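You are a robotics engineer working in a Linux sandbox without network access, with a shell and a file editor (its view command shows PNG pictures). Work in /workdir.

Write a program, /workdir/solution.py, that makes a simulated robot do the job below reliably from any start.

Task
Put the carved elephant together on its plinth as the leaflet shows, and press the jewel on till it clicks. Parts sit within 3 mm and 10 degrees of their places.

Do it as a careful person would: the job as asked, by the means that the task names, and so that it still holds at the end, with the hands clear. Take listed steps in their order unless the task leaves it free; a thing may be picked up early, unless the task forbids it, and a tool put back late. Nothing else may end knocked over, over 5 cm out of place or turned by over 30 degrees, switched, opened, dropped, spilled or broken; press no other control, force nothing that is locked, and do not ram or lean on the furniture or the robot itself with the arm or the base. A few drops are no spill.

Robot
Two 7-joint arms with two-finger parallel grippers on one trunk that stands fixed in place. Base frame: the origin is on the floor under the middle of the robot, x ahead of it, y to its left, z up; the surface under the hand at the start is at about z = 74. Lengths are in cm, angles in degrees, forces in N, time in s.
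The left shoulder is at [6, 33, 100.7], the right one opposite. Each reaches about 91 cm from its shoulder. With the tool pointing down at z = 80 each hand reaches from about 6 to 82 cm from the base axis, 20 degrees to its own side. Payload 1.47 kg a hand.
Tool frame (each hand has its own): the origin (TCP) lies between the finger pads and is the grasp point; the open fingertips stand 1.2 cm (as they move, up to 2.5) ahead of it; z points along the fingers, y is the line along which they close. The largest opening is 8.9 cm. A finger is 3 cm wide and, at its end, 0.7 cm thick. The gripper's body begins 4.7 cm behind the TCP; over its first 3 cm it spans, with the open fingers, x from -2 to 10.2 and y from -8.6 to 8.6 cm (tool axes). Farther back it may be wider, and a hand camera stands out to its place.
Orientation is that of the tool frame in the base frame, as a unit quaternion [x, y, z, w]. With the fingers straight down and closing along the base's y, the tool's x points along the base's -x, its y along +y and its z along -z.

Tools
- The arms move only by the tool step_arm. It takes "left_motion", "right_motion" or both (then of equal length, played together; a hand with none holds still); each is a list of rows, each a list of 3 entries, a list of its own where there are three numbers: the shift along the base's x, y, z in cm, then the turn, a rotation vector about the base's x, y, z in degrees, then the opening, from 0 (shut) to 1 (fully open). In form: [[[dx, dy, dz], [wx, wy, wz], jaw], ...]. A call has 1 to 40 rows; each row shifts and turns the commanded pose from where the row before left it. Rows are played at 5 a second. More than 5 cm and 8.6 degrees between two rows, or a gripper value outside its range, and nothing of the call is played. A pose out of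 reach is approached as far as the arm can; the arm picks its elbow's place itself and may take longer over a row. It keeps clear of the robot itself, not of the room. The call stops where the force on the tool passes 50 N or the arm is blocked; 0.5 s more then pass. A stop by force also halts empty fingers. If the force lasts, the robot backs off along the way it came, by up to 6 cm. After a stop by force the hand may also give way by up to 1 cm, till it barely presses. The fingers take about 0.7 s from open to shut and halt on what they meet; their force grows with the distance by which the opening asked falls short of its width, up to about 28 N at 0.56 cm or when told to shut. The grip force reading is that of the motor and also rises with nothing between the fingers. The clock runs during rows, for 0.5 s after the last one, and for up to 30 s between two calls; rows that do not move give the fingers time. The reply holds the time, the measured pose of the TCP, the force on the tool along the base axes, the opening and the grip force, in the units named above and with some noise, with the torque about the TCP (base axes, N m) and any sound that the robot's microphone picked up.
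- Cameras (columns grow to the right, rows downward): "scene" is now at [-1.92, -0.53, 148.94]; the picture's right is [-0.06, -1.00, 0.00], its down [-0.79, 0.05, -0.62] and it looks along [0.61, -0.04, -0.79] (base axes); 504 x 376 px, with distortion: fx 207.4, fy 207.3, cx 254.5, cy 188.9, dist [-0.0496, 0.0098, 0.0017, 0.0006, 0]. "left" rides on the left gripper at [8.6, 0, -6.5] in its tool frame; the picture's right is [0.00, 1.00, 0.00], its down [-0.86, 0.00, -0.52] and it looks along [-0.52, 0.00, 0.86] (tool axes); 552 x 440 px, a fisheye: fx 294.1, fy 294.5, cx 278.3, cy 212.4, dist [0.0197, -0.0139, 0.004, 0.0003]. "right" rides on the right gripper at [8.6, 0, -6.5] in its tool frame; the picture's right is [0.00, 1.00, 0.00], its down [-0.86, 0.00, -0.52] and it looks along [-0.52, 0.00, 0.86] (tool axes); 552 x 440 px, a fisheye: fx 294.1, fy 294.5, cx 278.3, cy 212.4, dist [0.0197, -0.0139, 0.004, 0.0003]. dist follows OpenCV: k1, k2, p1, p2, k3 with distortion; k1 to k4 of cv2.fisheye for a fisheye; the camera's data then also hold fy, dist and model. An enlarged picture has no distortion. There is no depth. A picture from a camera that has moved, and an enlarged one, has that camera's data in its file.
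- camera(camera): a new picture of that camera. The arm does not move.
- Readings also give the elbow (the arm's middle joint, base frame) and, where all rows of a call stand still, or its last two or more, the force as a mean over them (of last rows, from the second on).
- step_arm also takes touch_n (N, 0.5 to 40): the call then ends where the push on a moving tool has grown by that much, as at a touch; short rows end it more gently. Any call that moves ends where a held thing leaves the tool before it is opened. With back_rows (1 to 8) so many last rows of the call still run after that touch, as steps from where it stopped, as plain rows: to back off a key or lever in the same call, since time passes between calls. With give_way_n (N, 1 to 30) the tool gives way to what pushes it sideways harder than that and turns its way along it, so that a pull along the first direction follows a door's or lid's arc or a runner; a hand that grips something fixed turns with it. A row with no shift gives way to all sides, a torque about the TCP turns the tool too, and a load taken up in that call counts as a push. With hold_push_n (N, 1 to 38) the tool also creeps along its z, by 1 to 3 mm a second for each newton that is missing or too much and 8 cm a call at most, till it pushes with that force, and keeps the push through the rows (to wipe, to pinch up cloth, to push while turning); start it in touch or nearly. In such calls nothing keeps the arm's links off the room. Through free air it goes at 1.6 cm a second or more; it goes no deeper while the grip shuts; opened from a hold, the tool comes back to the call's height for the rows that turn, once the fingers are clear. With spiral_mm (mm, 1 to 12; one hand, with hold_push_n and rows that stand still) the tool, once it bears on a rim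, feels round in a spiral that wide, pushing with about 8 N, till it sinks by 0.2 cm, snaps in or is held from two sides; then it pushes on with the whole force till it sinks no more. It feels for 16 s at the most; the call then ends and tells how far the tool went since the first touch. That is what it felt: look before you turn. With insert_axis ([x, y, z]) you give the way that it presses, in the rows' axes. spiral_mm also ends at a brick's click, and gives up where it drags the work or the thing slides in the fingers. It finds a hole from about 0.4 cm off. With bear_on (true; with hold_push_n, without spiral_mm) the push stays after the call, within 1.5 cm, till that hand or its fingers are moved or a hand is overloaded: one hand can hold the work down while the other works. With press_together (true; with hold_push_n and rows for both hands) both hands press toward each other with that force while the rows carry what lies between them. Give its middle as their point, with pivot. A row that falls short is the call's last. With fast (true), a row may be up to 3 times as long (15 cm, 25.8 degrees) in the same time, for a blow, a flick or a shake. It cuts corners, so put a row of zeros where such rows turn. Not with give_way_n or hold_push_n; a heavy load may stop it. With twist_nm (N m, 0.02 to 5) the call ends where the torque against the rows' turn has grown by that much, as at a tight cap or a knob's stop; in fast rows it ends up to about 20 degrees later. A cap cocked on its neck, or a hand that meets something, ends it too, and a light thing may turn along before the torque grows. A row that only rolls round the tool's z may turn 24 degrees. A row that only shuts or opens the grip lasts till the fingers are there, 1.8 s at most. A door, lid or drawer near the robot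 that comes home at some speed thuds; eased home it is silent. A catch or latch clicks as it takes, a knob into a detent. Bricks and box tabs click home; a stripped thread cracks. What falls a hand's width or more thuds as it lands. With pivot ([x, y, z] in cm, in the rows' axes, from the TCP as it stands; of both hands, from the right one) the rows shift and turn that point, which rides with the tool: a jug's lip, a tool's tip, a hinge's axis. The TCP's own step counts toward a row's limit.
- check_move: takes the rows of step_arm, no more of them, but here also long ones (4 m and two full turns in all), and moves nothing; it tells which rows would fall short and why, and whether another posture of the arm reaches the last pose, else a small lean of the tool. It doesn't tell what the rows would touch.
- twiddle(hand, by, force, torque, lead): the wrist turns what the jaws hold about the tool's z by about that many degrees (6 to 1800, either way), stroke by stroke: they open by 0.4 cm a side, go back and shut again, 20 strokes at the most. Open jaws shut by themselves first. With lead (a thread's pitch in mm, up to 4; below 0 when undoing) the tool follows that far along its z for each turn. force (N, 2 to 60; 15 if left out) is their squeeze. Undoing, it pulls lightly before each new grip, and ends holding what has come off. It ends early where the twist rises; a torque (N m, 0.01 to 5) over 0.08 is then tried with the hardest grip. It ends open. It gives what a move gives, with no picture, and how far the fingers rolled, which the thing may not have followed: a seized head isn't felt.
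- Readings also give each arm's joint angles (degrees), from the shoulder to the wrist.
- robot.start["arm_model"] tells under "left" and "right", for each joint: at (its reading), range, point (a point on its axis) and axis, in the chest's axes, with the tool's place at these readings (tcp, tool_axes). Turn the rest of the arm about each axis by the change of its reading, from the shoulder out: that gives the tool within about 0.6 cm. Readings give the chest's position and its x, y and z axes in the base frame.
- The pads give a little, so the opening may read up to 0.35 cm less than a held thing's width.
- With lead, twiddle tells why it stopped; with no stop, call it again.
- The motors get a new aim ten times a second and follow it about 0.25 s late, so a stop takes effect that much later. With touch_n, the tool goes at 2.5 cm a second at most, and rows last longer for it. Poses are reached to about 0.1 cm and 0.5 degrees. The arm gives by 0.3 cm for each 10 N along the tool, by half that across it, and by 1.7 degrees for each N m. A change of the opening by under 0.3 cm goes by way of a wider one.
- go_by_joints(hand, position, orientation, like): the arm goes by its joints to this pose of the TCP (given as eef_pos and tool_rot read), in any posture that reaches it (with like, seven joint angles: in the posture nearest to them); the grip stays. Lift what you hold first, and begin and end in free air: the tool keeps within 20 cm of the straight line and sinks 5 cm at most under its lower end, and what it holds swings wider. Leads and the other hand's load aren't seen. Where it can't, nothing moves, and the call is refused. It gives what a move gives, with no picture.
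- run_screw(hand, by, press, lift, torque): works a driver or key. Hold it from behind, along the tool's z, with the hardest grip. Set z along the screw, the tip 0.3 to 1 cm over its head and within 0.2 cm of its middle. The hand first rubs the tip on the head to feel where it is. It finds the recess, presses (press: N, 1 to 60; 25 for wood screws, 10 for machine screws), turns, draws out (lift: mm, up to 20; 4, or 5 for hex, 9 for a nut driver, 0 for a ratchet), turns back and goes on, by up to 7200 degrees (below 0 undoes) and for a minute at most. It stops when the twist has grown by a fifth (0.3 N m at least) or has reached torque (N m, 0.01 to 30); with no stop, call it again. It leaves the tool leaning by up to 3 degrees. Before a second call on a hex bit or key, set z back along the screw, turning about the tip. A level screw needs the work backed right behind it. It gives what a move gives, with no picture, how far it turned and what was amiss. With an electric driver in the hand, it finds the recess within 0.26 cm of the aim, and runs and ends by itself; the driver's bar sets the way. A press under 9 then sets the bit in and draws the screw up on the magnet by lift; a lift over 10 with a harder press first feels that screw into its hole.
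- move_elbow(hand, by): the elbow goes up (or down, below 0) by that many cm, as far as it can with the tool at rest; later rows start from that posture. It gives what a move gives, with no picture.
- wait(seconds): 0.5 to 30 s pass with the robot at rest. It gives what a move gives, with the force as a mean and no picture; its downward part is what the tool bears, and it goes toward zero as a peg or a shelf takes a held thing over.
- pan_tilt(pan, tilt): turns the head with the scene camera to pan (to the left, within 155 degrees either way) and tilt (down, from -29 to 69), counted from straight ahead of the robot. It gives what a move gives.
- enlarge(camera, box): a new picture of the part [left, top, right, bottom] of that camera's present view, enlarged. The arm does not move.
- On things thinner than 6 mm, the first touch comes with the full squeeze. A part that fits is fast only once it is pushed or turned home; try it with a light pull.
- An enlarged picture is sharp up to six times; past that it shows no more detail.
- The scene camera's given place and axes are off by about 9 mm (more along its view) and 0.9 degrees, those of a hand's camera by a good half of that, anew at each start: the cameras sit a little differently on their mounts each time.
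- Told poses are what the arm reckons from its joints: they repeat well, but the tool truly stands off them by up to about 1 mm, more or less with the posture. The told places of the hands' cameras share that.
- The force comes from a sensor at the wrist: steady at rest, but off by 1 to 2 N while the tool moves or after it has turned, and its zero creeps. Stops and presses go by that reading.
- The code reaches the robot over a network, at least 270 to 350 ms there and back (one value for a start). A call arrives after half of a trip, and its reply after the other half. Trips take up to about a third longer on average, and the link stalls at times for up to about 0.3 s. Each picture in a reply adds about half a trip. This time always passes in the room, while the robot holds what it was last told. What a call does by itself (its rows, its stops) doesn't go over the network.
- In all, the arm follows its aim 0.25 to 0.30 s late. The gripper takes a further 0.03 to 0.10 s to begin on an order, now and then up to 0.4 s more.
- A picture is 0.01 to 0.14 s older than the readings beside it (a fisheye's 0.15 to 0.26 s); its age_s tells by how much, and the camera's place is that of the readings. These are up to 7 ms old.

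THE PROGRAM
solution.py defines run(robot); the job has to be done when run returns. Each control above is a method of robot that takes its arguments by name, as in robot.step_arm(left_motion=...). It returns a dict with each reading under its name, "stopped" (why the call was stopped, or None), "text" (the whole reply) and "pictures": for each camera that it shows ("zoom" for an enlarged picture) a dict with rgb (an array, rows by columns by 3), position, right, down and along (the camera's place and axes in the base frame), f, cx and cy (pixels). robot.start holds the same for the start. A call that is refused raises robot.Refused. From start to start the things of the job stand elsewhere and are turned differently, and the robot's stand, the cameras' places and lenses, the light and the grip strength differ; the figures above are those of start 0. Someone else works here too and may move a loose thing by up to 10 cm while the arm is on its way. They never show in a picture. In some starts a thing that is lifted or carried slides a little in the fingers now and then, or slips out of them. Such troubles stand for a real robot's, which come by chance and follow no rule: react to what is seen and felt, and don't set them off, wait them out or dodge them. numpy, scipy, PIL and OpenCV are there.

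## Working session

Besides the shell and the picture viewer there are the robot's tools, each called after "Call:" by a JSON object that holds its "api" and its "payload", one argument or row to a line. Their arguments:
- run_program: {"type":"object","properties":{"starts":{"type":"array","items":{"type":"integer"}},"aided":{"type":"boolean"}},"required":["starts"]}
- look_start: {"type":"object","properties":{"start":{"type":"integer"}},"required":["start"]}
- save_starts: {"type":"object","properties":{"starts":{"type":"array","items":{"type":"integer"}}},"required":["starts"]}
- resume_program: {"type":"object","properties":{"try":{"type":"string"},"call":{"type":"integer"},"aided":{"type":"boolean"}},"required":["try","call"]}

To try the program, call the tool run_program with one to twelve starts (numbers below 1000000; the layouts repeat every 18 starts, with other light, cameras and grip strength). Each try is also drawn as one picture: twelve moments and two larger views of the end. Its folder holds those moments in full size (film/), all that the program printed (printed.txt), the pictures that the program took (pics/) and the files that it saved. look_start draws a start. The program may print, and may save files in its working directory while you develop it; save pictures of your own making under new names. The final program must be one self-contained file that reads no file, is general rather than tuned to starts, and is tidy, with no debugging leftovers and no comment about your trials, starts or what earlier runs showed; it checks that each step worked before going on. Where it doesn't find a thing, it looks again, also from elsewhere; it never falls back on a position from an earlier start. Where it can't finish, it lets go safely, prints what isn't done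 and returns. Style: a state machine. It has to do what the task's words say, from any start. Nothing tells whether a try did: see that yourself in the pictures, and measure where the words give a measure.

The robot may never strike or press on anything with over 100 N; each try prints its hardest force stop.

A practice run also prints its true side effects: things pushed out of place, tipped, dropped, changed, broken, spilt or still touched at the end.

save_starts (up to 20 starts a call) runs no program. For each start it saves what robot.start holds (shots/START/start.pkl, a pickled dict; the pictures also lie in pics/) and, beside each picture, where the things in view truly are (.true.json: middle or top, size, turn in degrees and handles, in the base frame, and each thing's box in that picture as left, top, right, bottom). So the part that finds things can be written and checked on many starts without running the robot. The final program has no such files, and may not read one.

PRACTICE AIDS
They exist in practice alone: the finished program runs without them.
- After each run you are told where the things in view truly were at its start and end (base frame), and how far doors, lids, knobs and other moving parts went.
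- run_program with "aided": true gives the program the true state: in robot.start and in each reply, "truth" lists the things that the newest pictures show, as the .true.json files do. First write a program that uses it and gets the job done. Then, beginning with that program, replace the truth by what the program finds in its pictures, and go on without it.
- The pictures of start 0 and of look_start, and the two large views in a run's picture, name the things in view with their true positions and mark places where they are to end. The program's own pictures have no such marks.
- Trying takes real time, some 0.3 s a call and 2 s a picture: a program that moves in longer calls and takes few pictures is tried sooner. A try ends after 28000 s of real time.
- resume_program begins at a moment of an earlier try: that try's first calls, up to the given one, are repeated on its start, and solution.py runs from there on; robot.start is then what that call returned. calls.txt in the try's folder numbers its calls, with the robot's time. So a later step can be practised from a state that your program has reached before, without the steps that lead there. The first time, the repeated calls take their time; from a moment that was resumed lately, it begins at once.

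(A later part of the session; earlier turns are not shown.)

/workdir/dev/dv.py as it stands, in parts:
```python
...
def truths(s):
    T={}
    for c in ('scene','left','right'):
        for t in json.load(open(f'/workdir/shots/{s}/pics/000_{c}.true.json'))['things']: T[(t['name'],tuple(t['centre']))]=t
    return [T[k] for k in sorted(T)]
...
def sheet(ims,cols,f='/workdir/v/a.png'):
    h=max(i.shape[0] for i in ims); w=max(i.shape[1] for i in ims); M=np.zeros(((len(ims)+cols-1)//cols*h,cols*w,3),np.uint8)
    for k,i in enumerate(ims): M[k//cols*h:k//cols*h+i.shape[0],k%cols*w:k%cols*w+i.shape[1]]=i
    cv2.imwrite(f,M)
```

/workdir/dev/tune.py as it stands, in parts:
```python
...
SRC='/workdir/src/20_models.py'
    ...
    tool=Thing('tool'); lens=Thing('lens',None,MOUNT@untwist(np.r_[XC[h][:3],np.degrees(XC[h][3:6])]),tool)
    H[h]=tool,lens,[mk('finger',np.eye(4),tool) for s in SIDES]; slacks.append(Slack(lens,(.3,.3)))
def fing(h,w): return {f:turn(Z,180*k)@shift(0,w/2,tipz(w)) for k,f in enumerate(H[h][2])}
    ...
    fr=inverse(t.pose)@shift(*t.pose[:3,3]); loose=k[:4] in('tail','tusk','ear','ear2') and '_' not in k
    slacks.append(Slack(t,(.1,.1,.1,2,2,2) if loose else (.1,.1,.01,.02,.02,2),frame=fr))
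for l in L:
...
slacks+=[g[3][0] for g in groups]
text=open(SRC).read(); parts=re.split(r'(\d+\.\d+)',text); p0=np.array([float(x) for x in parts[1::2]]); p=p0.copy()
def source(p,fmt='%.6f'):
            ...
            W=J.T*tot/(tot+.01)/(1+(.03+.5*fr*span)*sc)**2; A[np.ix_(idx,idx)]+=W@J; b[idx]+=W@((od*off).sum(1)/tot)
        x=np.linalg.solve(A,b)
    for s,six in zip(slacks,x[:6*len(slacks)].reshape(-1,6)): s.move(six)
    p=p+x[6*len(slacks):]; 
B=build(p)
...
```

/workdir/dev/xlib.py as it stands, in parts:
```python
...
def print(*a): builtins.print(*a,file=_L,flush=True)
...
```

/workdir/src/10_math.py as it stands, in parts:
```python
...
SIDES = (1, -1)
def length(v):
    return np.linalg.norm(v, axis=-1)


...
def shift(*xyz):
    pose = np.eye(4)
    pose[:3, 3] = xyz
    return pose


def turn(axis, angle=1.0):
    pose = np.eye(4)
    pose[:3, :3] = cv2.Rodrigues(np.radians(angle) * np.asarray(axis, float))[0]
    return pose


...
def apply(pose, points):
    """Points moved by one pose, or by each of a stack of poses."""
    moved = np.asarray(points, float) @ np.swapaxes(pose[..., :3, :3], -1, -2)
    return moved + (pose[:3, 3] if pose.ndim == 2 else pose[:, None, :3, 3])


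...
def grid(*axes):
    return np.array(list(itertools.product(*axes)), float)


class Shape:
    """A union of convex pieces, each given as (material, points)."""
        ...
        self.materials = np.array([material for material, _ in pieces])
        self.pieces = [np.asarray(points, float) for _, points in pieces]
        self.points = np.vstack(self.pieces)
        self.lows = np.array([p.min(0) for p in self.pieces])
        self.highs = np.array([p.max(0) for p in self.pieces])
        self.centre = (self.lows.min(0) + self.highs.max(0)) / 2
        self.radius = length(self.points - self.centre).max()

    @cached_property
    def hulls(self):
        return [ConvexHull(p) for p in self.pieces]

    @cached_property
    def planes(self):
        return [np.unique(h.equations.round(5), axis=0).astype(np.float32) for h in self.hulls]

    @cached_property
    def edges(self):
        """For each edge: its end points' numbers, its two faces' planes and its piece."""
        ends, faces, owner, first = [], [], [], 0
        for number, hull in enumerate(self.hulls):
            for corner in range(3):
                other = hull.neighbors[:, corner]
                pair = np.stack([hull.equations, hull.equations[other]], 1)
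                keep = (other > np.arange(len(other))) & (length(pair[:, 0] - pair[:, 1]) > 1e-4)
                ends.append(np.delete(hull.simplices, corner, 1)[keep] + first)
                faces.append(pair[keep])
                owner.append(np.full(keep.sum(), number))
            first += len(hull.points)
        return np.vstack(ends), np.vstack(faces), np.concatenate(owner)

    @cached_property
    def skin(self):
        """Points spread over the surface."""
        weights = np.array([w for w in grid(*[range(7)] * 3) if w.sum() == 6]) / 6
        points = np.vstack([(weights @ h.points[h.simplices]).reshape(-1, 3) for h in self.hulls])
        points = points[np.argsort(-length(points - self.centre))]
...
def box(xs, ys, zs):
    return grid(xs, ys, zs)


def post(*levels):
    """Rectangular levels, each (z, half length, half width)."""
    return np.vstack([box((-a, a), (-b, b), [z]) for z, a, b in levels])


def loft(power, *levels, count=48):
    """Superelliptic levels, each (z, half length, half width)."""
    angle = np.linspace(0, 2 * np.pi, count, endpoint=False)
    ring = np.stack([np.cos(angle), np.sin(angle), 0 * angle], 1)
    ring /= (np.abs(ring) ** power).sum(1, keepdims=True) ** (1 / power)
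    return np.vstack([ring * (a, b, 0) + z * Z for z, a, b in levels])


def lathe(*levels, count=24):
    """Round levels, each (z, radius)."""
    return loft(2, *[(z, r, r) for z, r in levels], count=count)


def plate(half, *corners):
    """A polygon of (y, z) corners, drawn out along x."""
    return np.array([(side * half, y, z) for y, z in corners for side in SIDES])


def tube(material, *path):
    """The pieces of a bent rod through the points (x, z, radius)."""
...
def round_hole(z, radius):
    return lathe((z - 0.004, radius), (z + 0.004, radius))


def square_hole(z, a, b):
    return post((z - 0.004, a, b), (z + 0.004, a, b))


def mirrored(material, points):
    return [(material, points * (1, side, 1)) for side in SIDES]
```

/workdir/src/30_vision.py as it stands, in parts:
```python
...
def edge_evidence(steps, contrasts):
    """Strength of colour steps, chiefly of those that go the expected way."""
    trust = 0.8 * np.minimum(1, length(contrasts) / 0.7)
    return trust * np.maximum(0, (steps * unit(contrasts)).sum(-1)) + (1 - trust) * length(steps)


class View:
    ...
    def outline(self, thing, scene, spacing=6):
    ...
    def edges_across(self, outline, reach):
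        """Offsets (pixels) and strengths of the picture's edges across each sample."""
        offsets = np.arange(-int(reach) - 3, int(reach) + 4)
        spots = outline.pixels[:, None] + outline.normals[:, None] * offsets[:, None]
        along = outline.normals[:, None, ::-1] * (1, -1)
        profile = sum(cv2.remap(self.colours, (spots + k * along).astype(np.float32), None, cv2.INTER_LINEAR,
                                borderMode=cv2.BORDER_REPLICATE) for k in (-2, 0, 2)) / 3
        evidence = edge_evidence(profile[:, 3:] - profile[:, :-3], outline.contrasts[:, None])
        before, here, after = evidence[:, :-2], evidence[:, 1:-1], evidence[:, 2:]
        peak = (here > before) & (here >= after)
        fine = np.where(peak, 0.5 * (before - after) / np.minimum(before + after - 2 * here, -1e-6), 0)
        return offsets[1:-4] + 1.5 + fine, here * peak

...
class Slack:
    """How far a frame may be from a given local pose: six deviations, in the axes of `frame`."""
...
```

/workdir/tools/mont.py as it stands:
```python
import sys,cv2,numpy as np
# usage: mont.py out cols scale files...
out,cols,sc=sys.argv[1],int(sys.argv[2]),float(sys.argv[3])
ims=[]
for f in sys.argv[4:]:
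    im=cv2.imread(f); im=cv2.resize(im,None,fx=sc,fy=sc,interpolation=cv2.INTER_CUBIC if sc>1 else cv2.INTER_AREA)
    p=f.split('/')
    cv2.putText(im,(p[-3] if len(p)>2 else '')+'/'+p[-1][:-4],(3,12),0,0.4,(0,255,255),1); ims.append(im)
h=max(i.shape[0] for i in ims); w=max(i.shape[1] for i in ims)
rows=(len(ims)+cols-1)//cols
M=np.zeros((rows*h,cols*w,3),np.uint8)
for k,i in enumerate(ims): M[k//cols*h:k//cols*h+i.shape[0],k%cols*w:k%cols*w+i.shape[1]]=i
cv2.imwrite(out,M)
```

```bash
cd /workdir && python3 - <<'E'
s=open('src/30_vision.py').read()
s=s.replace('''        evidence = edge_evidence(profile[:, 3:] - profile[:, :-3], outline.contrasts[:, None])
''','''        steps = profile[:, 3:] - profile[:, :-3]
        evidence = edge_evidence(steps, outline.contrasts[:, None])
''')
s=s.replace('''        return offsets[1:-4] + 1.5 + fine, here * peak''','''        toward_light = 0.6 * steps[:, 1:-1, 0]  # on a logarithmic scale a blurred edge seems to lie in the dark
        return offsets[1:-4] + 1.5 + fine + toward_light, here * peak''')
open('src/30_vision.py','w').write(s)
t=open('dev/tune.py').read()
t=t.replace("        x=np.linalg.solve(A,b)\n","""        for k,size in SIZE.items():
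            for ax in range(3):
                hi,lo=B[k].points[:,ax].argmax(),B[k].points[:,ax].argmin(); j=np.r_[np.zeros(6*len(slacks)),D[k][hi,ax]-D[k][lo,ax]]
                A+=np.outer(j,j)*2e4; b+=j*2e4*(size[ax]-np.ptp(B[k].points[:,ax]))
        x=np.linalg.solve(A,b)
""").replace("text=open(SRC)","SIZE=dict(plinth=(18,10,1.8),body=(15,5.8,7.9),leg=(2.5,2.5,6.5),cup=(4.2,4.2,3),saddle=(4.6,6.8,4.3),ear_holder=(19,7,5.2),jewel=(2.3,2.3,3.3))\ntext=open(SRC)")
t=t.replace("(.1,.1,.1,2,2,2) if loose","((.1,.1,.003,.02,2,2) if k[0]=='e' else (.1,.1,.1,2,2,2)) if loose").replace("slacks.append(Slack(lens,(.3,.3)))","slacks.append(Slack(lens,(.6,.3)))")
open('dev/tune.py','w').write(t)
E
export OMP_NUM_THREADS=1 OPENBLAS_NUM_THREADS=1; python3 dev/tune.py "[.4,.3,.25,.2,.15,.1,.08,.06]" 1.0; cat v/models_tuned.py | sed -n 3,132p | grep -v '^$' | grep -v '^def\|return Shape($'; python3 - <<'E'
exec(open('dev/dv.py').read())
R=pickle.load(open('v/tuned.pkl','rb'))
print({k:np.array([r[0] for r in R[k]]) for k in ('ear','body','leg','head')})
E
```

```text
left [ 0.08 -0.12  0.41  0.25  0.08  0.65]
right [ 0.11 -0.03  1.05  0.2   0.56 -0.06]
floor -0.04439464330981479
wobble [0.034, 0.023, 0.039, 0.02, 0.024, 0.016]
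ear [ 0.01 -1.61  5.23 -1.78  0.07 -0.02]
ear2 [ 6.6  -1.61  5.23 -1.82  0.06  0.39]
tusk [-1.48 -2.48  1.78  0.04 88.8  -0.02]
tusk2 [-1.48  2.49  1.77  0.42 88.94  0.48]
tail [  1.     1.35   0.61 -89.93  -3.56  -3.78]
{'head': 0.886, 'tusk': 0.924, 'tail': 0.895, 'ear': 0.858, 'leg': 0.841, 'jewel': 0.948, 'plinth': 0.843, 'body': 0.803, 'saddle': 0.921, 'cup': 0.858}
{'body': [15.0, 5.8, 7.9], 'cup': [4.21, 4.21, 3.0], 'ear': [0.46, 4.31, 4.93], 'ear_holder': [19.0, 7.0, 5.2], 'finger': [3.25, 1.44, 3.93], 'head': [8.48, 4.49, 5.95], 'jewel': [2.29, 2.29, 3.3], 'leg': [2.49, 2.49, 6.48], 'plinth': [17.98, 10.01, 1.86], 'saddle': [4.59, 6.79, 4.29], 'tail': [3.08, 1.06, 4.87], 'tusk': [0.85, 0.85, 5.26], 'tusk_rest': [5.57, 10.02, 1.84]}
PLINTH_TOP = 1.86
LEG_TOP = 4.59
BACK_TOP = 5.63
NECK_TOP = 2.21
HEAD_TOP = 4.37
SADDLE_TOP = 1.29
CUP_TOP = 2.04
LEG_HOLES = grid(SIDES, SIDES, [0]) * (2.99, 1.50, 0)
NECK = np.array([8.10, 0, NECK_TOP])
RUMP = np.array([-4.41, 0, 5.20])
EAR_SLOT = np.array([-0.40, 0.89, HEAD_TOP])
TUSK_SOCKET = shift(2.35, 1.74, 1.10) @ turn(Z, 28.57) @ turn(Y, 82.89)
FINGER_LENGTH = 3.93
HOLDER_TOP = 5.19
        ("dark", loft(2.99, (0, 8.96, 5.00), (0.71, 8.99, 5.00), count=72)),
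        ("dark", loft(2.98, (0.72, 8.39, 4.33), (1.82, 8.48, 4.61), (PLINTH_TOP, 8.50, 4.50), count=72)),
        *[("hole", round_hole(PLINTH_TOP, 0.44) + at) for at in LEG_HOLES])
        ("pale", lathe((-1, 0.29), (-0.77, 0.40), (0, 0.39))),
        ("red", lathe((0, 1.19), (0.40, 1.18), (1, 1.02))),
        ("gold", lathe((1, 1.06), (1.39, 1.04))),
        ("red", lathe((1.37, 1.01), (2.19, 1.01), count=32)),
        ("red", lathe((2.47, 1.00), (LEG_TOP, 1.25), count=32)),
        ("pale", lathe((LEG_TOP, 0.39), (5.16, 0.40), (5.48, 0.24))))
        ("red", loft(2.77, (0, 4.90, 2.56), (0.80, 5.22, 2.74), (1.92, 5.59, 2.90), (3.36, 5.47, 2.82),
                     (4.77, 4.64, 2.38), (BACK_TOP, 2.72, 1.41))),
        ("red", loft(2.77, (0.83, 2.69, 1.04), (1.55, 3.32, 1.42), (NECK_TOP, 3.38, 1.51)) + 6.03 * X),
        ("pale", post((BACK_TOP, 0.45, 0.44), (7.68, 0.45, 0.45), (7.89, 0.33, 0.34))),
        ("pale", post((0, 0.54, 0.51), (1.40, 0.55, 0.59), (1.48, 0.56, 0.56)) + NECK),
        ("gold", lathe((-2, 0.85), (-0.13, 0.81), (0, 0.75)) + RUMP),
        ("hole", square_hole(0, 0.34, 0.34) + RUMP),
        *[("hole", round_hole(0, 0.45) + at) for at in LEG_HOLES])
    half, top = 2.29, 0.38
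    ridge, knee, hem = [(1.49, 0), (1.63, top)], [(2.54, -0.74), (2.88, -0.55)], [(2.96, -2.15), (3.32, -2.10)]
        ("cloth", plate(half, *ridge, *[(-y, z) for y, z in ridge])),
        *mirrored("cloth", plate(half, *ridge, *knee)),
        *mirrored("cloth", plate(half, *knee, *hem)),
        *mirrored("gold", plate(half, *hem, (3.02, -3.01), (3.40, -2.99))),
        ("gold", lathe((top, 1.39), (1.20, 1.39), (SADDLE_TOP, 1.29), count=32)),
        ("hole", square_hole(SADDLE_TOP, 0.49, 0.49)))
        ("red", loft(2.59, (0, 1.67, 1.59), (0.71, 2.11, 2.03), (1.79, 2.27, 2.18), (2.91, 2.29, 2.18),
                     (3.86, 2.08, 1.98), (HEAD_TOP, 1.72, 1.65))),
        *tube("red", (1.75, 2.26, 1.06), (2.87, 1.62, 0.87), (3.66, 1.13, 0.77), (4.25, 1.08, 0.74),
              (5.01, 1.38, 0.68), (5.50, 2.08, 0.64), (5.62, 2.96, 0.58), (5.36, 3.95, 0.52),
              (5.11, 4.82, 0.46), (5.29, 5.31, 0.44), (5.68, 5.57, 0.45)),
        *mirrored("gold", apply(TUSK_SOCKET, lathe((-1.30, 0.63), (-0.10, 0.60), (0, 0.57)))),
        *mirrored("hole", apply(TUSK_SOCKET, round_hole(0, 0.33))),
        *mirrored("hole", square_hole(0, 0.29, 0.49) + EAR_SLOT))
        ("pale", lathe((-1.09, 0.19), (-0.91, 0.30), (0, 0.29))),
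        ("ivory", lathe((0, 0.42), (1.19, 0.42), (2.33, 0.36), (3.36, 0.25), (4.17, 0.07))))
    half, crown, pit, cheek = 0.23, (1.45, 1.44), (0.91, 0), (1.47, -0.99)
        ("red", post((0, half, 0.48), (-0.78, half, 0.45), (-1.00, 0.15, 0.34))),
        ("red", plate(half, (-0.52, 0), (-0.55, 0.62), (0.43, 1.18), crown, pit)),
        ("red", plate(half, pit, crown, (1.25, -0.20))),
        ("red", plate(half, (1.21, -0.26), crown, cheek)),
        ("red", plate(half, crown, (2.50, 1.32), (3.42, 0.61), (3.76, -0.55), (3.43, -1.94), (2.67, -3.13),
                      (2.13, -3.49), (1.82, -3.48), (1.40, -2.97), cheek)))
        ("red", post((0, 0.29, 0.28), (-0.73, 0.30, 0.27), (-0.95, 0.17, 0.16))),
        ("red", post((0, 0.54, 0.53), (0.88, 0.55, 0.53))),
        *tube("red", (-0.35, 0.69, 0.37), (-0.93, 0.64, 0.36), (-1.49, 0.25, 0.36), (-1.83, -0.37, 0.32),
              (-1.93, -1.14, 0.27), (-1.94, -1.98, 0.30), (-2.04, -2.80, 0.45), (-2.11, -3.23, 0.42),
              (-2.17, -3.68, 0.20), (-2.19, -3.80, 0.08)))
    petal = np.vstack([lathe((z, r), count=12) + x * X for z, r, x in
                       ((0, 0.31, 0.90), (0.43, 0.43, 1.38), (1.06, 0.55, 1.56), (1.99, 0.52, 1.52),
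                        (CUP_TOP, 0.52, 1.58))])
        ("pale", lathe((0, 1.19), (1.20, 1.85), (CUP_TOP, 1.80))),
        *[("pale", apply(turn(Z, 30 * k), petal)) for k in range(12)],
        ("pale", lathe((CUP_TOP, 0.30), (2.84, 0.30), (3.00, 0.22))),
        ("hole", square_hole(0, 0.49, 0.48)))
    foot, neck = (0.32, 0.81), (2.60, 0.49)
        ("gold", lathe((0, 0.80), foot)),
        ("gold", lathe(foot, (0.73, 1.01), (1.38, 1.15), (1.98, 0.99), neck)),
        ("gold", lathe(neck, (3.30, 0.08))),
        ("hole", round_hole(0, 0.33)))
        ("oak", post((0, 9.50, 3.50), (1.01, 9.46, 3.49))),
        ("oak", post((0.80, 9.38, 0.92), (HOLDER_TOP, 9.48, 0.89)) - 1.60 * Y),
        *[("hole", square_hole(HOLDER_TOP, 0.32, half) + (k * 6.58, -1.61, 0))
          for k, half in ((-1, 0.34), (0, 0.50), (1, 0.49))])
        ("oak", post((0, 2.66, 4.94), (0.85, 2.78, 4.97))),
        *[("oak", post((0.34, 0.29, 5.01), (1.84, 0.29, 4.97)) + x * X) for x in (-2.08, 1.30)])
{'ear': array([0.81, 0.72, 0.89, 0.88, 0.85, 0.82, 0.86, 0.88, 0.89, 0.92, 0.89]), 'body': array([0.92, 0.83, 0.83, 0.82, 0.79, 0.64, 0.87, 0.87, 0.77, 0.73, 0.78, 0.83, 0.72, 0.65, 0.85, 0.87, 0.76, 0.83, 0.87]), 'leg': array([0.73, 0.73, 0.94, 0.94, 0.83, 0.78, 0.92, 0.95, 0.77, 0.71, 0.87, 0.82, 0.82, 0.93, 0.87]), 'head': array([0.88, 0.87, 0.93, 0.85, 0.92, 0.81, 0.89, 0.87, 0.9 , 0.9 , 0.87, 0.88, 0.93])}
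```

```bash
cd /workdir && python3 - <<'E'
exec(open('dev/dv.py').read())
R=pickle.load(open('v/tuned.pkl','rb'))
sheet([R[k][i][1] for k,i in (('ear',4),('ear',10),('head',10),('head',12),('body',13),('body',16),('leg',10),('plinth',5))],4)
E
```

```text
(no output)
```

View /workdir/v/a.png

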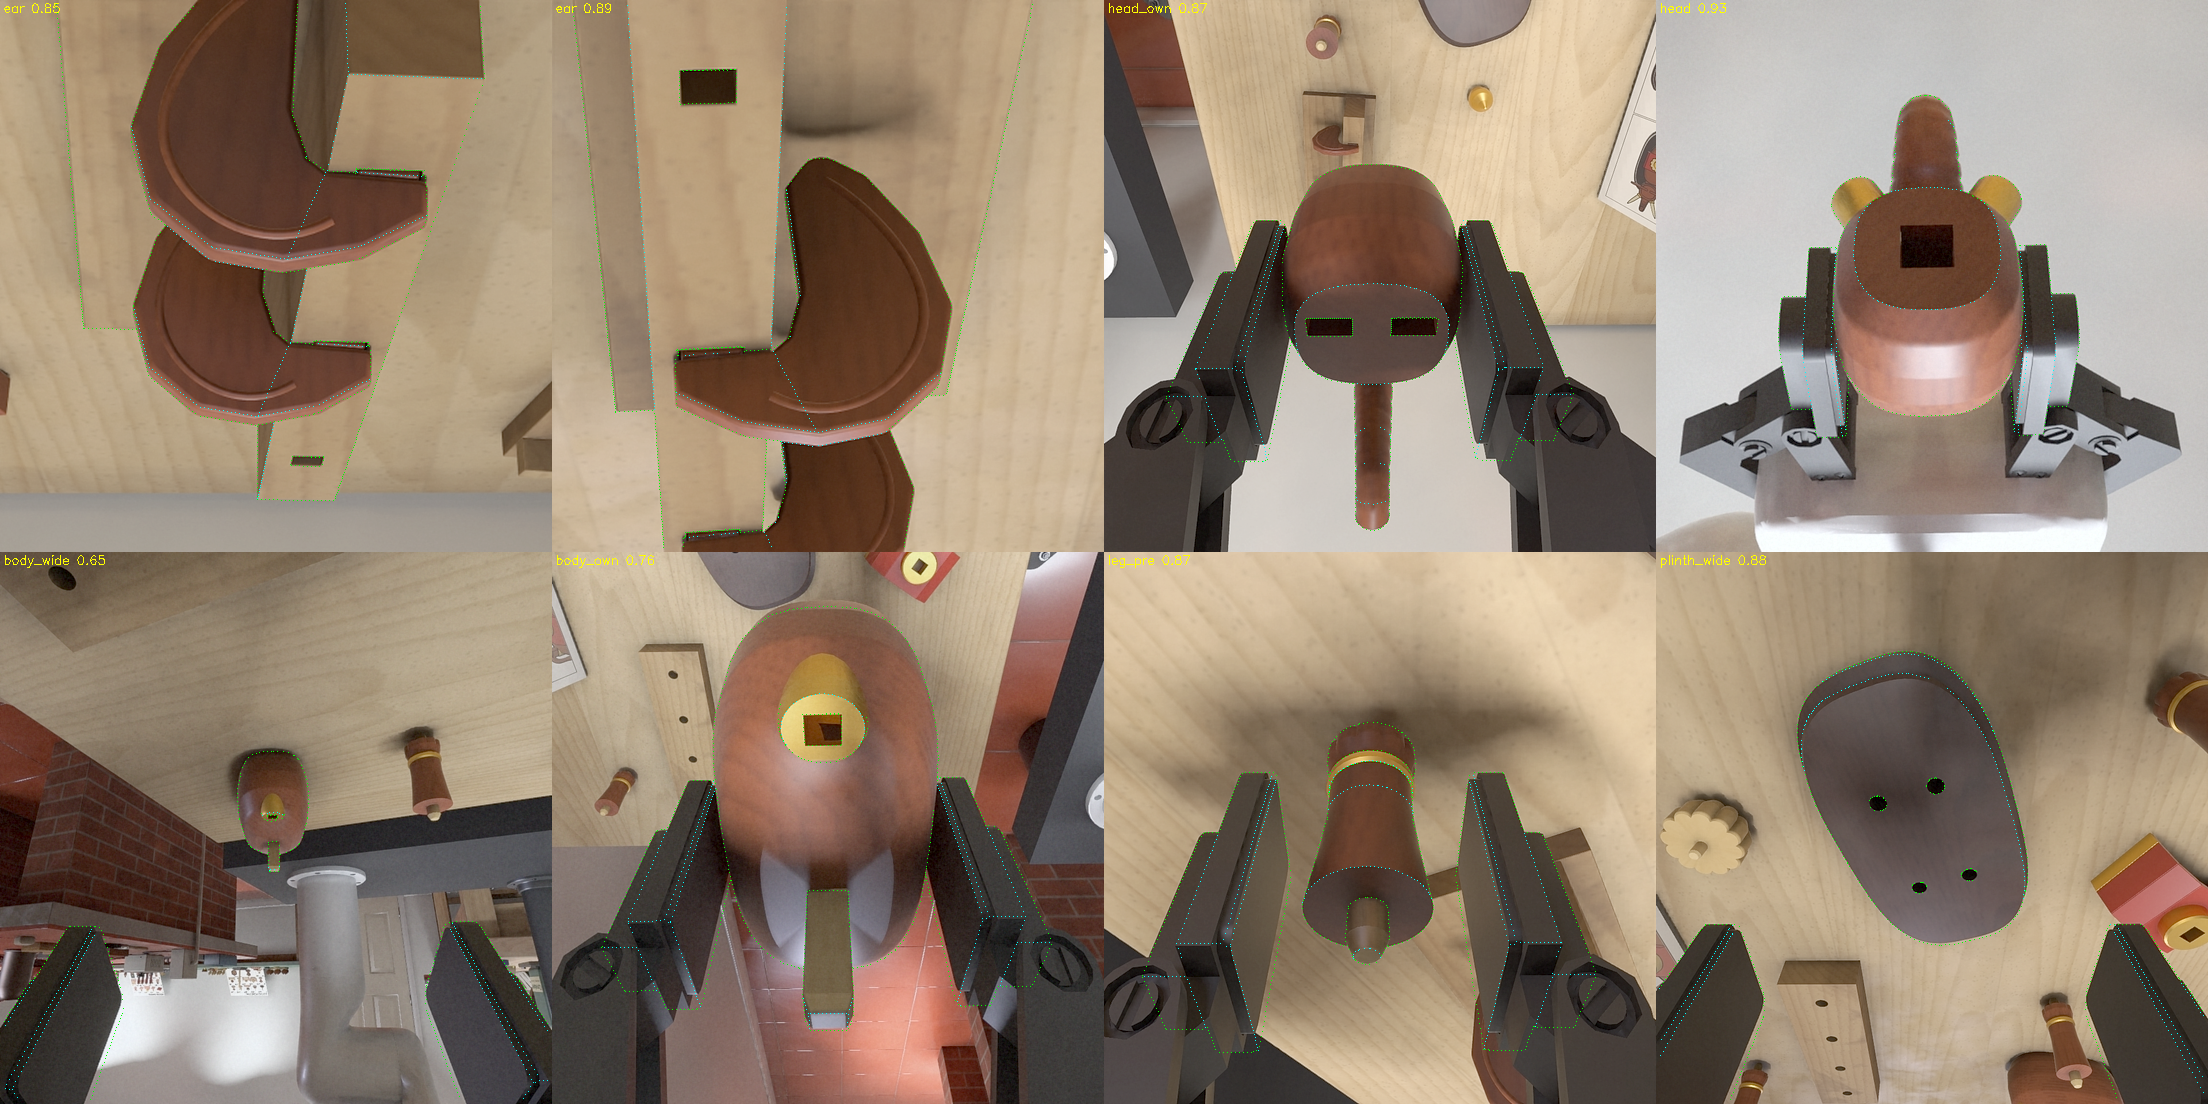

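```bash
cd /workdir && cat > src/20_models.py <<'E'
# ------------------------------------------------------------------ models
# A part's origin is where it bears on its carrier, and it goes on along its -z.

PLINTH_TOP = 1.80
LEG_TOP = 4.60
BACK_TOP = 5.60
NECK_TOP = 2.20
HEAD_TOP = 4.40
SADDLE_TOP = 1.30
CUP_TOP = 2.05
HOLDER_TOP = 5.20
LEG_HOLES = grid(SIDES, SIDES, [0]) * (3.00, 1.50, 0)
NECK = np.array([8.10, 0, NECK_TOP])
RUMP = np.array([-4.40, 0, 5.20])
EAR_SLOT = np.array([-0.40, 0.90, HEAD_TOP])
TUSK_SOCKET = shift(2.35, 1.74, 1.10) @ turn(Z, 28.5) @ turn(Y, 82.0)
HOLDER_SLOTS = grid((0, 6.60), [-1.60], [HOLDER_TOP])
TABLE_HALF = np.array([32.0, 45.0])


def plinth_shape():
    return Shape(
        ("dark", loft(3, (0, 9, 5), (0.70, 9, 5), count=72)),
        ("dark", loft(3, (0.70, 8.40, 4.40), (1.60, 8.65, 4.65), (PLINTH_TOP, 8.50, 4.50), count=72)),
        *[("hole", round_hole(PLINTH_TOP, 0.44) + at) for at in LEG_HOLES])


def leg_shape():
    waist = (2.40, 1.00)
    return Shape(
        ("red", lathe(waist, (LEG_TOP, 1.25))),
        ("red", lathe((1.38, 1.00), waist)),
        ("red", lathe((0, 1.19), (0.40, 1.18), (1, 1.02))),
        ("gold", lathe((1, 1.06), (1.38, 1.05))),
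        ("pale", lathe((-1, 0.28), (-0.77, 0.40), (0, 0.40))),
        ("pale", lathe((LEG_TOP, 0.40), (5.16, 0.40), (5.50, 0.24))))


def body_shape():
    return Shape(
        ("red", loft(2.77, (0, 4.90, 2.56), (0.80, 5.25, 2.74), (1.92, 5.60, 2.90), (3.36, 5.47, 2.82),
                     (4.77, 4.64, 2.38), (BACK_TOP, 2.75, 1.43))),
        ("red", loft(2.77, (0.83, 2.69, 1.04), (1.55, 3.32, 1.42), (NECK_TOP, 3.38, 1.50)) + 6.02 * X),
        ("pale", post((BACK_TOP, 0.45, 0.45), (7.68, 0.45, 0.45), (7.90, 0.33, 0.33))),
        ("pale", post((0, 0.55, 0.55), (1.38, 0.55, 0.55), (1.60, 0.43, 0.43)) + NECK),
        ("gold", lathe((-2, 0.82), (-0.13, 0.81), (0, 0.75)) + RUMP),
        ("hole", square_hole(0, 0.34, 0.34) + RUMP),
        *[("hole", round_hole(0, 0.45) + at) for at in LEG_HOLES])


def saddle_shape():
    half, top = 2.30, 0.38
    ridge, knee, hem = [(1.49, 0), (1.63, top)], [(2.54, -0.74), (2.88, -0.55)], [(2.96, -2.15), (3.32, -2.10)]
    return Shape(
        ("cloth", plate(half, *ridge, *[(-y, z) for y, z in ridge])),
        *mirrored("cloth", plate(half, *ridge, *knee)),
        *mirrored("cloth", plate(half, *knee, *hem)),
        *mirrored("gold", plate(half, *hem, (3.02, -3.01), (3.40, -2.99))),
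        ("gold", lathe((top, 1.40), (1.20, 1.40), (SADDLE_TOP, 1.30), count=32)),
        ("hole", square_hole(SADDLE_TOP, 0.49, 0.49)))


def head_shape():
    return Shape(
        ("red", loft(2.60, (0, 1.67, 1.60), (0.71, 2.11, 2.03), (1.79, 2.28, 2.19), (2.91, 2.29, 2.19),
                     (3.86, 2.08, 1.98), (HEAD_TOP, 1.72, 1.65))),
        *tube("red", (1.75, 2.26, 1.06), (2.87, 1.62, 0.87), (3.66, 1.13, 0.77), (4.25, 1.08, 0.74),
              (5.01, 1.38, 0.68), (5.50, 2.08, 0.64), (5.62, 2.96, 0.58), (5.36, 3.95, 0.52),
              (5.11, 4.82, 0.46), (5.29, 5.33, 0.44), (5.68, 5.60, 0.45)),
        *mirrored("gold", apply(TUSK_SOCKET, lathe((-1.30, 0.62), (-0.10, 0.61), (0, 0.57)))),
        *mirrored("hole", apply(TUSK_SOCKET, round_hole(0, 0.34))),
        *mirrored("hole", square_hole(0, 0.29, 0.49) + EAR_SLOT),
        ("hole", square_hole(0, 0.59, 0.59)))


def tusk_shape():
    return Shape(
        ("ivory", lathe((0, 0.43), (1.19, 0.42), (2.33, 0.36), (3.36, 0.25), (4.18, 0.07))),
        ("pale", lathe((-1.10, 0.19), (-0.90, 0.30), (0, 0.30))))


def ear_shape():
    half, crown, pit, chin, cheek = 0.24, (1.42, 1.47), (0.91, 0), (1.24, -0.21), (1.49, -0.96)
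    return Shape(
        ("red", post((0, half, 0.45), (-0.78, half, 0.45), (-1.00, 0.14, 0.34))),
        ("red", plate(half, (-0.53, 0), (-0.56, 0.61), (0.41, 1.19), crown, pit)),
        ("red", plate(half, pit, crown, chin)),
        ("red", plate(half, chin, crown, cheek)),
        ("red", plate(half, crown, (2.47, 1.37), (3.41, 0.68), (3.77, -0.47), (3.47, -1.87), (2.74, -3.07),
                      (2.20, -3.45), (1.89, -3.44), (1.46, -2.94), cheek)))


def tail_shape():
    return Shape(
        ("red", post((0, 0.30, 0.29), (-0.74, 0.30, 0.29), (-0.97, 0.18, 0.17))),
        ("red", post((0, 0.55, 0.54), (0.89, 0.55, 0.54))),
        *tube("red", (-0.35, 0.60, 0.33), (-0.93, 0.62, 0.36), (-1.49, 0.25, 0.35), (-1.83, -0.37, 0.32),
              (-1.93, -1.14, 0.28), (-1.94, -1.98, 0.30), (-2.04, -2.80, 0.45), (-2.11, -3.23, 0.42),
              (-2.17, -3.68, 0.20), (-2.19, -3.82, 0.08)))


def cup_shape():
    petal = np.vstack([lathe((z, r), count=12) + x * X for z, r, x in
                       ((0, 0.31, 0.90), (0.43, 0.43, 1.38), (1.06, 0.55, 1.55), (1.95, 0.54, 1.55),
                        (CUP_TOP, 0.51, 1.55))])
    return Shape(
        ("pale", lathe((0, 1.19), (1.20, 1.85), (CUP_TOP, 1.80))),
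        *[("pale", apply(turn(Z, 30 * k), petal)) for k in range(12)],
        ("pale", lathe((CUP_TOP, 0.30), (2.84, 0.30), (3.00, 0.22))))


def jewel_shape():
    foot, neck = (0.32, 0.81), (2.60, 0.49)
    return Shape(
        ("gold", lathe((0, 0.80), foot)),
        ("gold", lathe(foot, (0.73, 1.01), (1.38, 1.15), (1.98, 0.99), neck)),
        ("gold", lathe(neck, (3.30, 0.08))),
        ("hole", round_hole(0, 0.33)))


def ear_holder_shape():
    return Shape(
        ("oak", post((0, 9.50, 3.50), (1, 9.50, 3.50))),
        ("oak", post((1, 9.50, 0.90), (HOLDER_TOP, 9.50, 0.90)) - 1.60 * Y),
        ("hole", square_hole(0, 0.33, 0.33) + HOLDER_SLOTS[1] * (-1, 1, 1)))


def tusk_rest_shape():
    return Shape(
        ("oak", post((0, 2.80, 5.00), (0.80, 2.80, 5.00))),
        *[("oak", post((0.80, 0.30, 5.00), (1.82, 0.30, 5.00)) + x * X) for x in (-2.08, 1.30)])


def leg_holder_shape():
    return Shape(
        ("oak", post((0, 10.2, 2.80), (2, 10.2, 2.80))),
        *[("hole", round_hole(2, 0.45) + k * 2.60 * X) for k in (-3, -1, 1, 3)])


def leaflet_shape():
    return Shape(("paper", apply(turn(Y, 26.0), box((0, 0.40), (-21.0, 21.0), (0, 29.7)))))


def table_shape():
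    return Shape(("table", post((-3.00, *TABLE_HALF), (0, *TABLE_HALF))))


def finger_shape():
    """Its origin is in the plane of the pad, at the tip; y points outward."""
    return Shape(
        ("black", box((-1.60, 1.60), (0, 0.72), (-4.10, 0))),
        ("black", box((-0.85, 0.85), (0.40, 1.38), (-5.30, -0.80))),
        ("black", box((-1.50, 1.50), (0.50, 1.80), (-6.00, -4.10))))


E
python3 - <<'E'
s=open('/workdir/src/10_math.py').read()
a=s.index('    @cached_property\n    def edges'); b=s.index('    @cached_property\n    def skin')
s=s[:a]+'''    @cached_property
    def edges(self):
        """For each edge that is no seam: its end points' numbers, its two faces' planes and its piece."""
        ends, faces, owner, first = [], [], [], 0
        for number, hull in enumerate(self.hulls):
            for corner in range(3):
                other = hull.neighbors[:, corner]
                pair = np.stack([hull.equations, hull.equations[other]], 1)
                keep = (other > np.arange(len(other))) & (length(pair[:, 0] - pair[:, 1]) > 1e-4)
                ends.append(np.delete(hull.simplices, corner, 1)[keep] + first)
                faces.append(pair[keep])
                owner.append(np.full(keep.sum(), number))
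            first += len(hull.points)
        ends, faces, owner = np.vstack(ends), np.vstack(faces), np.concatenate(owner)
        middles, seam = self.points[ends].mean(1), np.zeros(len(ends), bool)
        for number, planes in enumerate(self.planes):
            alike = (owner != number) & (self.materials[owner] == self.materials[number])
            seam |= alike & ((middles @ planes[:, :3].T + planes[:, 3]).max(1) < 0.01)
        return ends[~seam], faces[~seam], owner[~seam]

'''+s[b:]
open('/workdir/src/10_math.py','w').write(s)
E
python3 - <<'E'
exec(open('/workdir/dev/dv.py').read())
import glob
for s in (0,4,10,11,12,13):
    for t in truths(s):
        if 'leaf' in t['name'] or 'rest' in t['name'] or 'table' in t['name']: print(s,t)
E
grep -ih "leaf\|rest" runs/00*/printed.txt | head; ls runs/008_start3/film; python3 tools/mont.py v/a.png 2 1 runs/008_start3/film/00_0s.png runs/003_start0/pics/020_right.png
```

```text
zoom 0.8s leaflet [247, 172, 451, 335] 2.29 times; it has an f, cx and cy of its own {'position': array([ 53.99, -10.32,  95.69]), 'right': array([-0.2525,  0.9676,  0.0011]), 'down': array([0.2534, 0.0651, 0.9652]), 'along': array([ 0.9338,  0.244 , -0.2616]), 'f': 672.2, 'cx': 75.7, 'cy': 159.4, 'age_s': 0.209, 'rgb': (552, 552, 3)}
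zoom 0.7s leaflet [241, 86, 446, 249] 2.29 times; it has an f, cx and cy of its own {'position': array([ 53.99, -10.32,  95.7 ]), 'right': array([-0.2525,  0.9676,  0.0011]), 'down': array([0.2534, 0.0651, 0.9652]), 'along': array([ 0.9338,  0.244 , -0.2616]), 'f': 672.9, 'cx': 90.9, 'cy': 402.2, 'age_s': 0.201, 'rgb': (552, 552, 3)}
zoom 0.8s leaflet [93, 166, 298, 329] 2.23 times; it has an f, cx and cy of its own {'position': array([ 53.99, -10.32,  95.7 ]), 'right': array([-0.2525,  0.9676,  0.0011]), 'down': array([0.2534, 0.0651, 0.9652]), 'along': array([ 0.9338,  0.244 , -0.2616]), 'f': 655.8, 'cx': 505.5, 'cy': 176.8, 'age_s': 0.208, 'rgb': (552, 552, 3)}
zoom 0.7s leaflet [101, 70, 305, 233] 2.21 times; it has an f, cx and cy of its own {'position': array([ 53.99, -10.32,  95.7 ]), 'right': array([-0.2524,  0.9676,  0.0011]), 'down': array([0.2534, 0.0651, 0.9652]), 'along': array([ 0.9338,  0.244 , -0.2616]), 'f': 649.2, 'cx': 488.0, 'cy': 445.8, 'age_s': 0.219, 'rgb': (552, 552, 3)}
00_0s.png
01_0s.png
02_6s.png
03_6s.png
04_14s.png
05_14s.png
06_21s.png
07_21s.png
08_23s.png
09_23s.png
10_26s.png
11_26s.png
```

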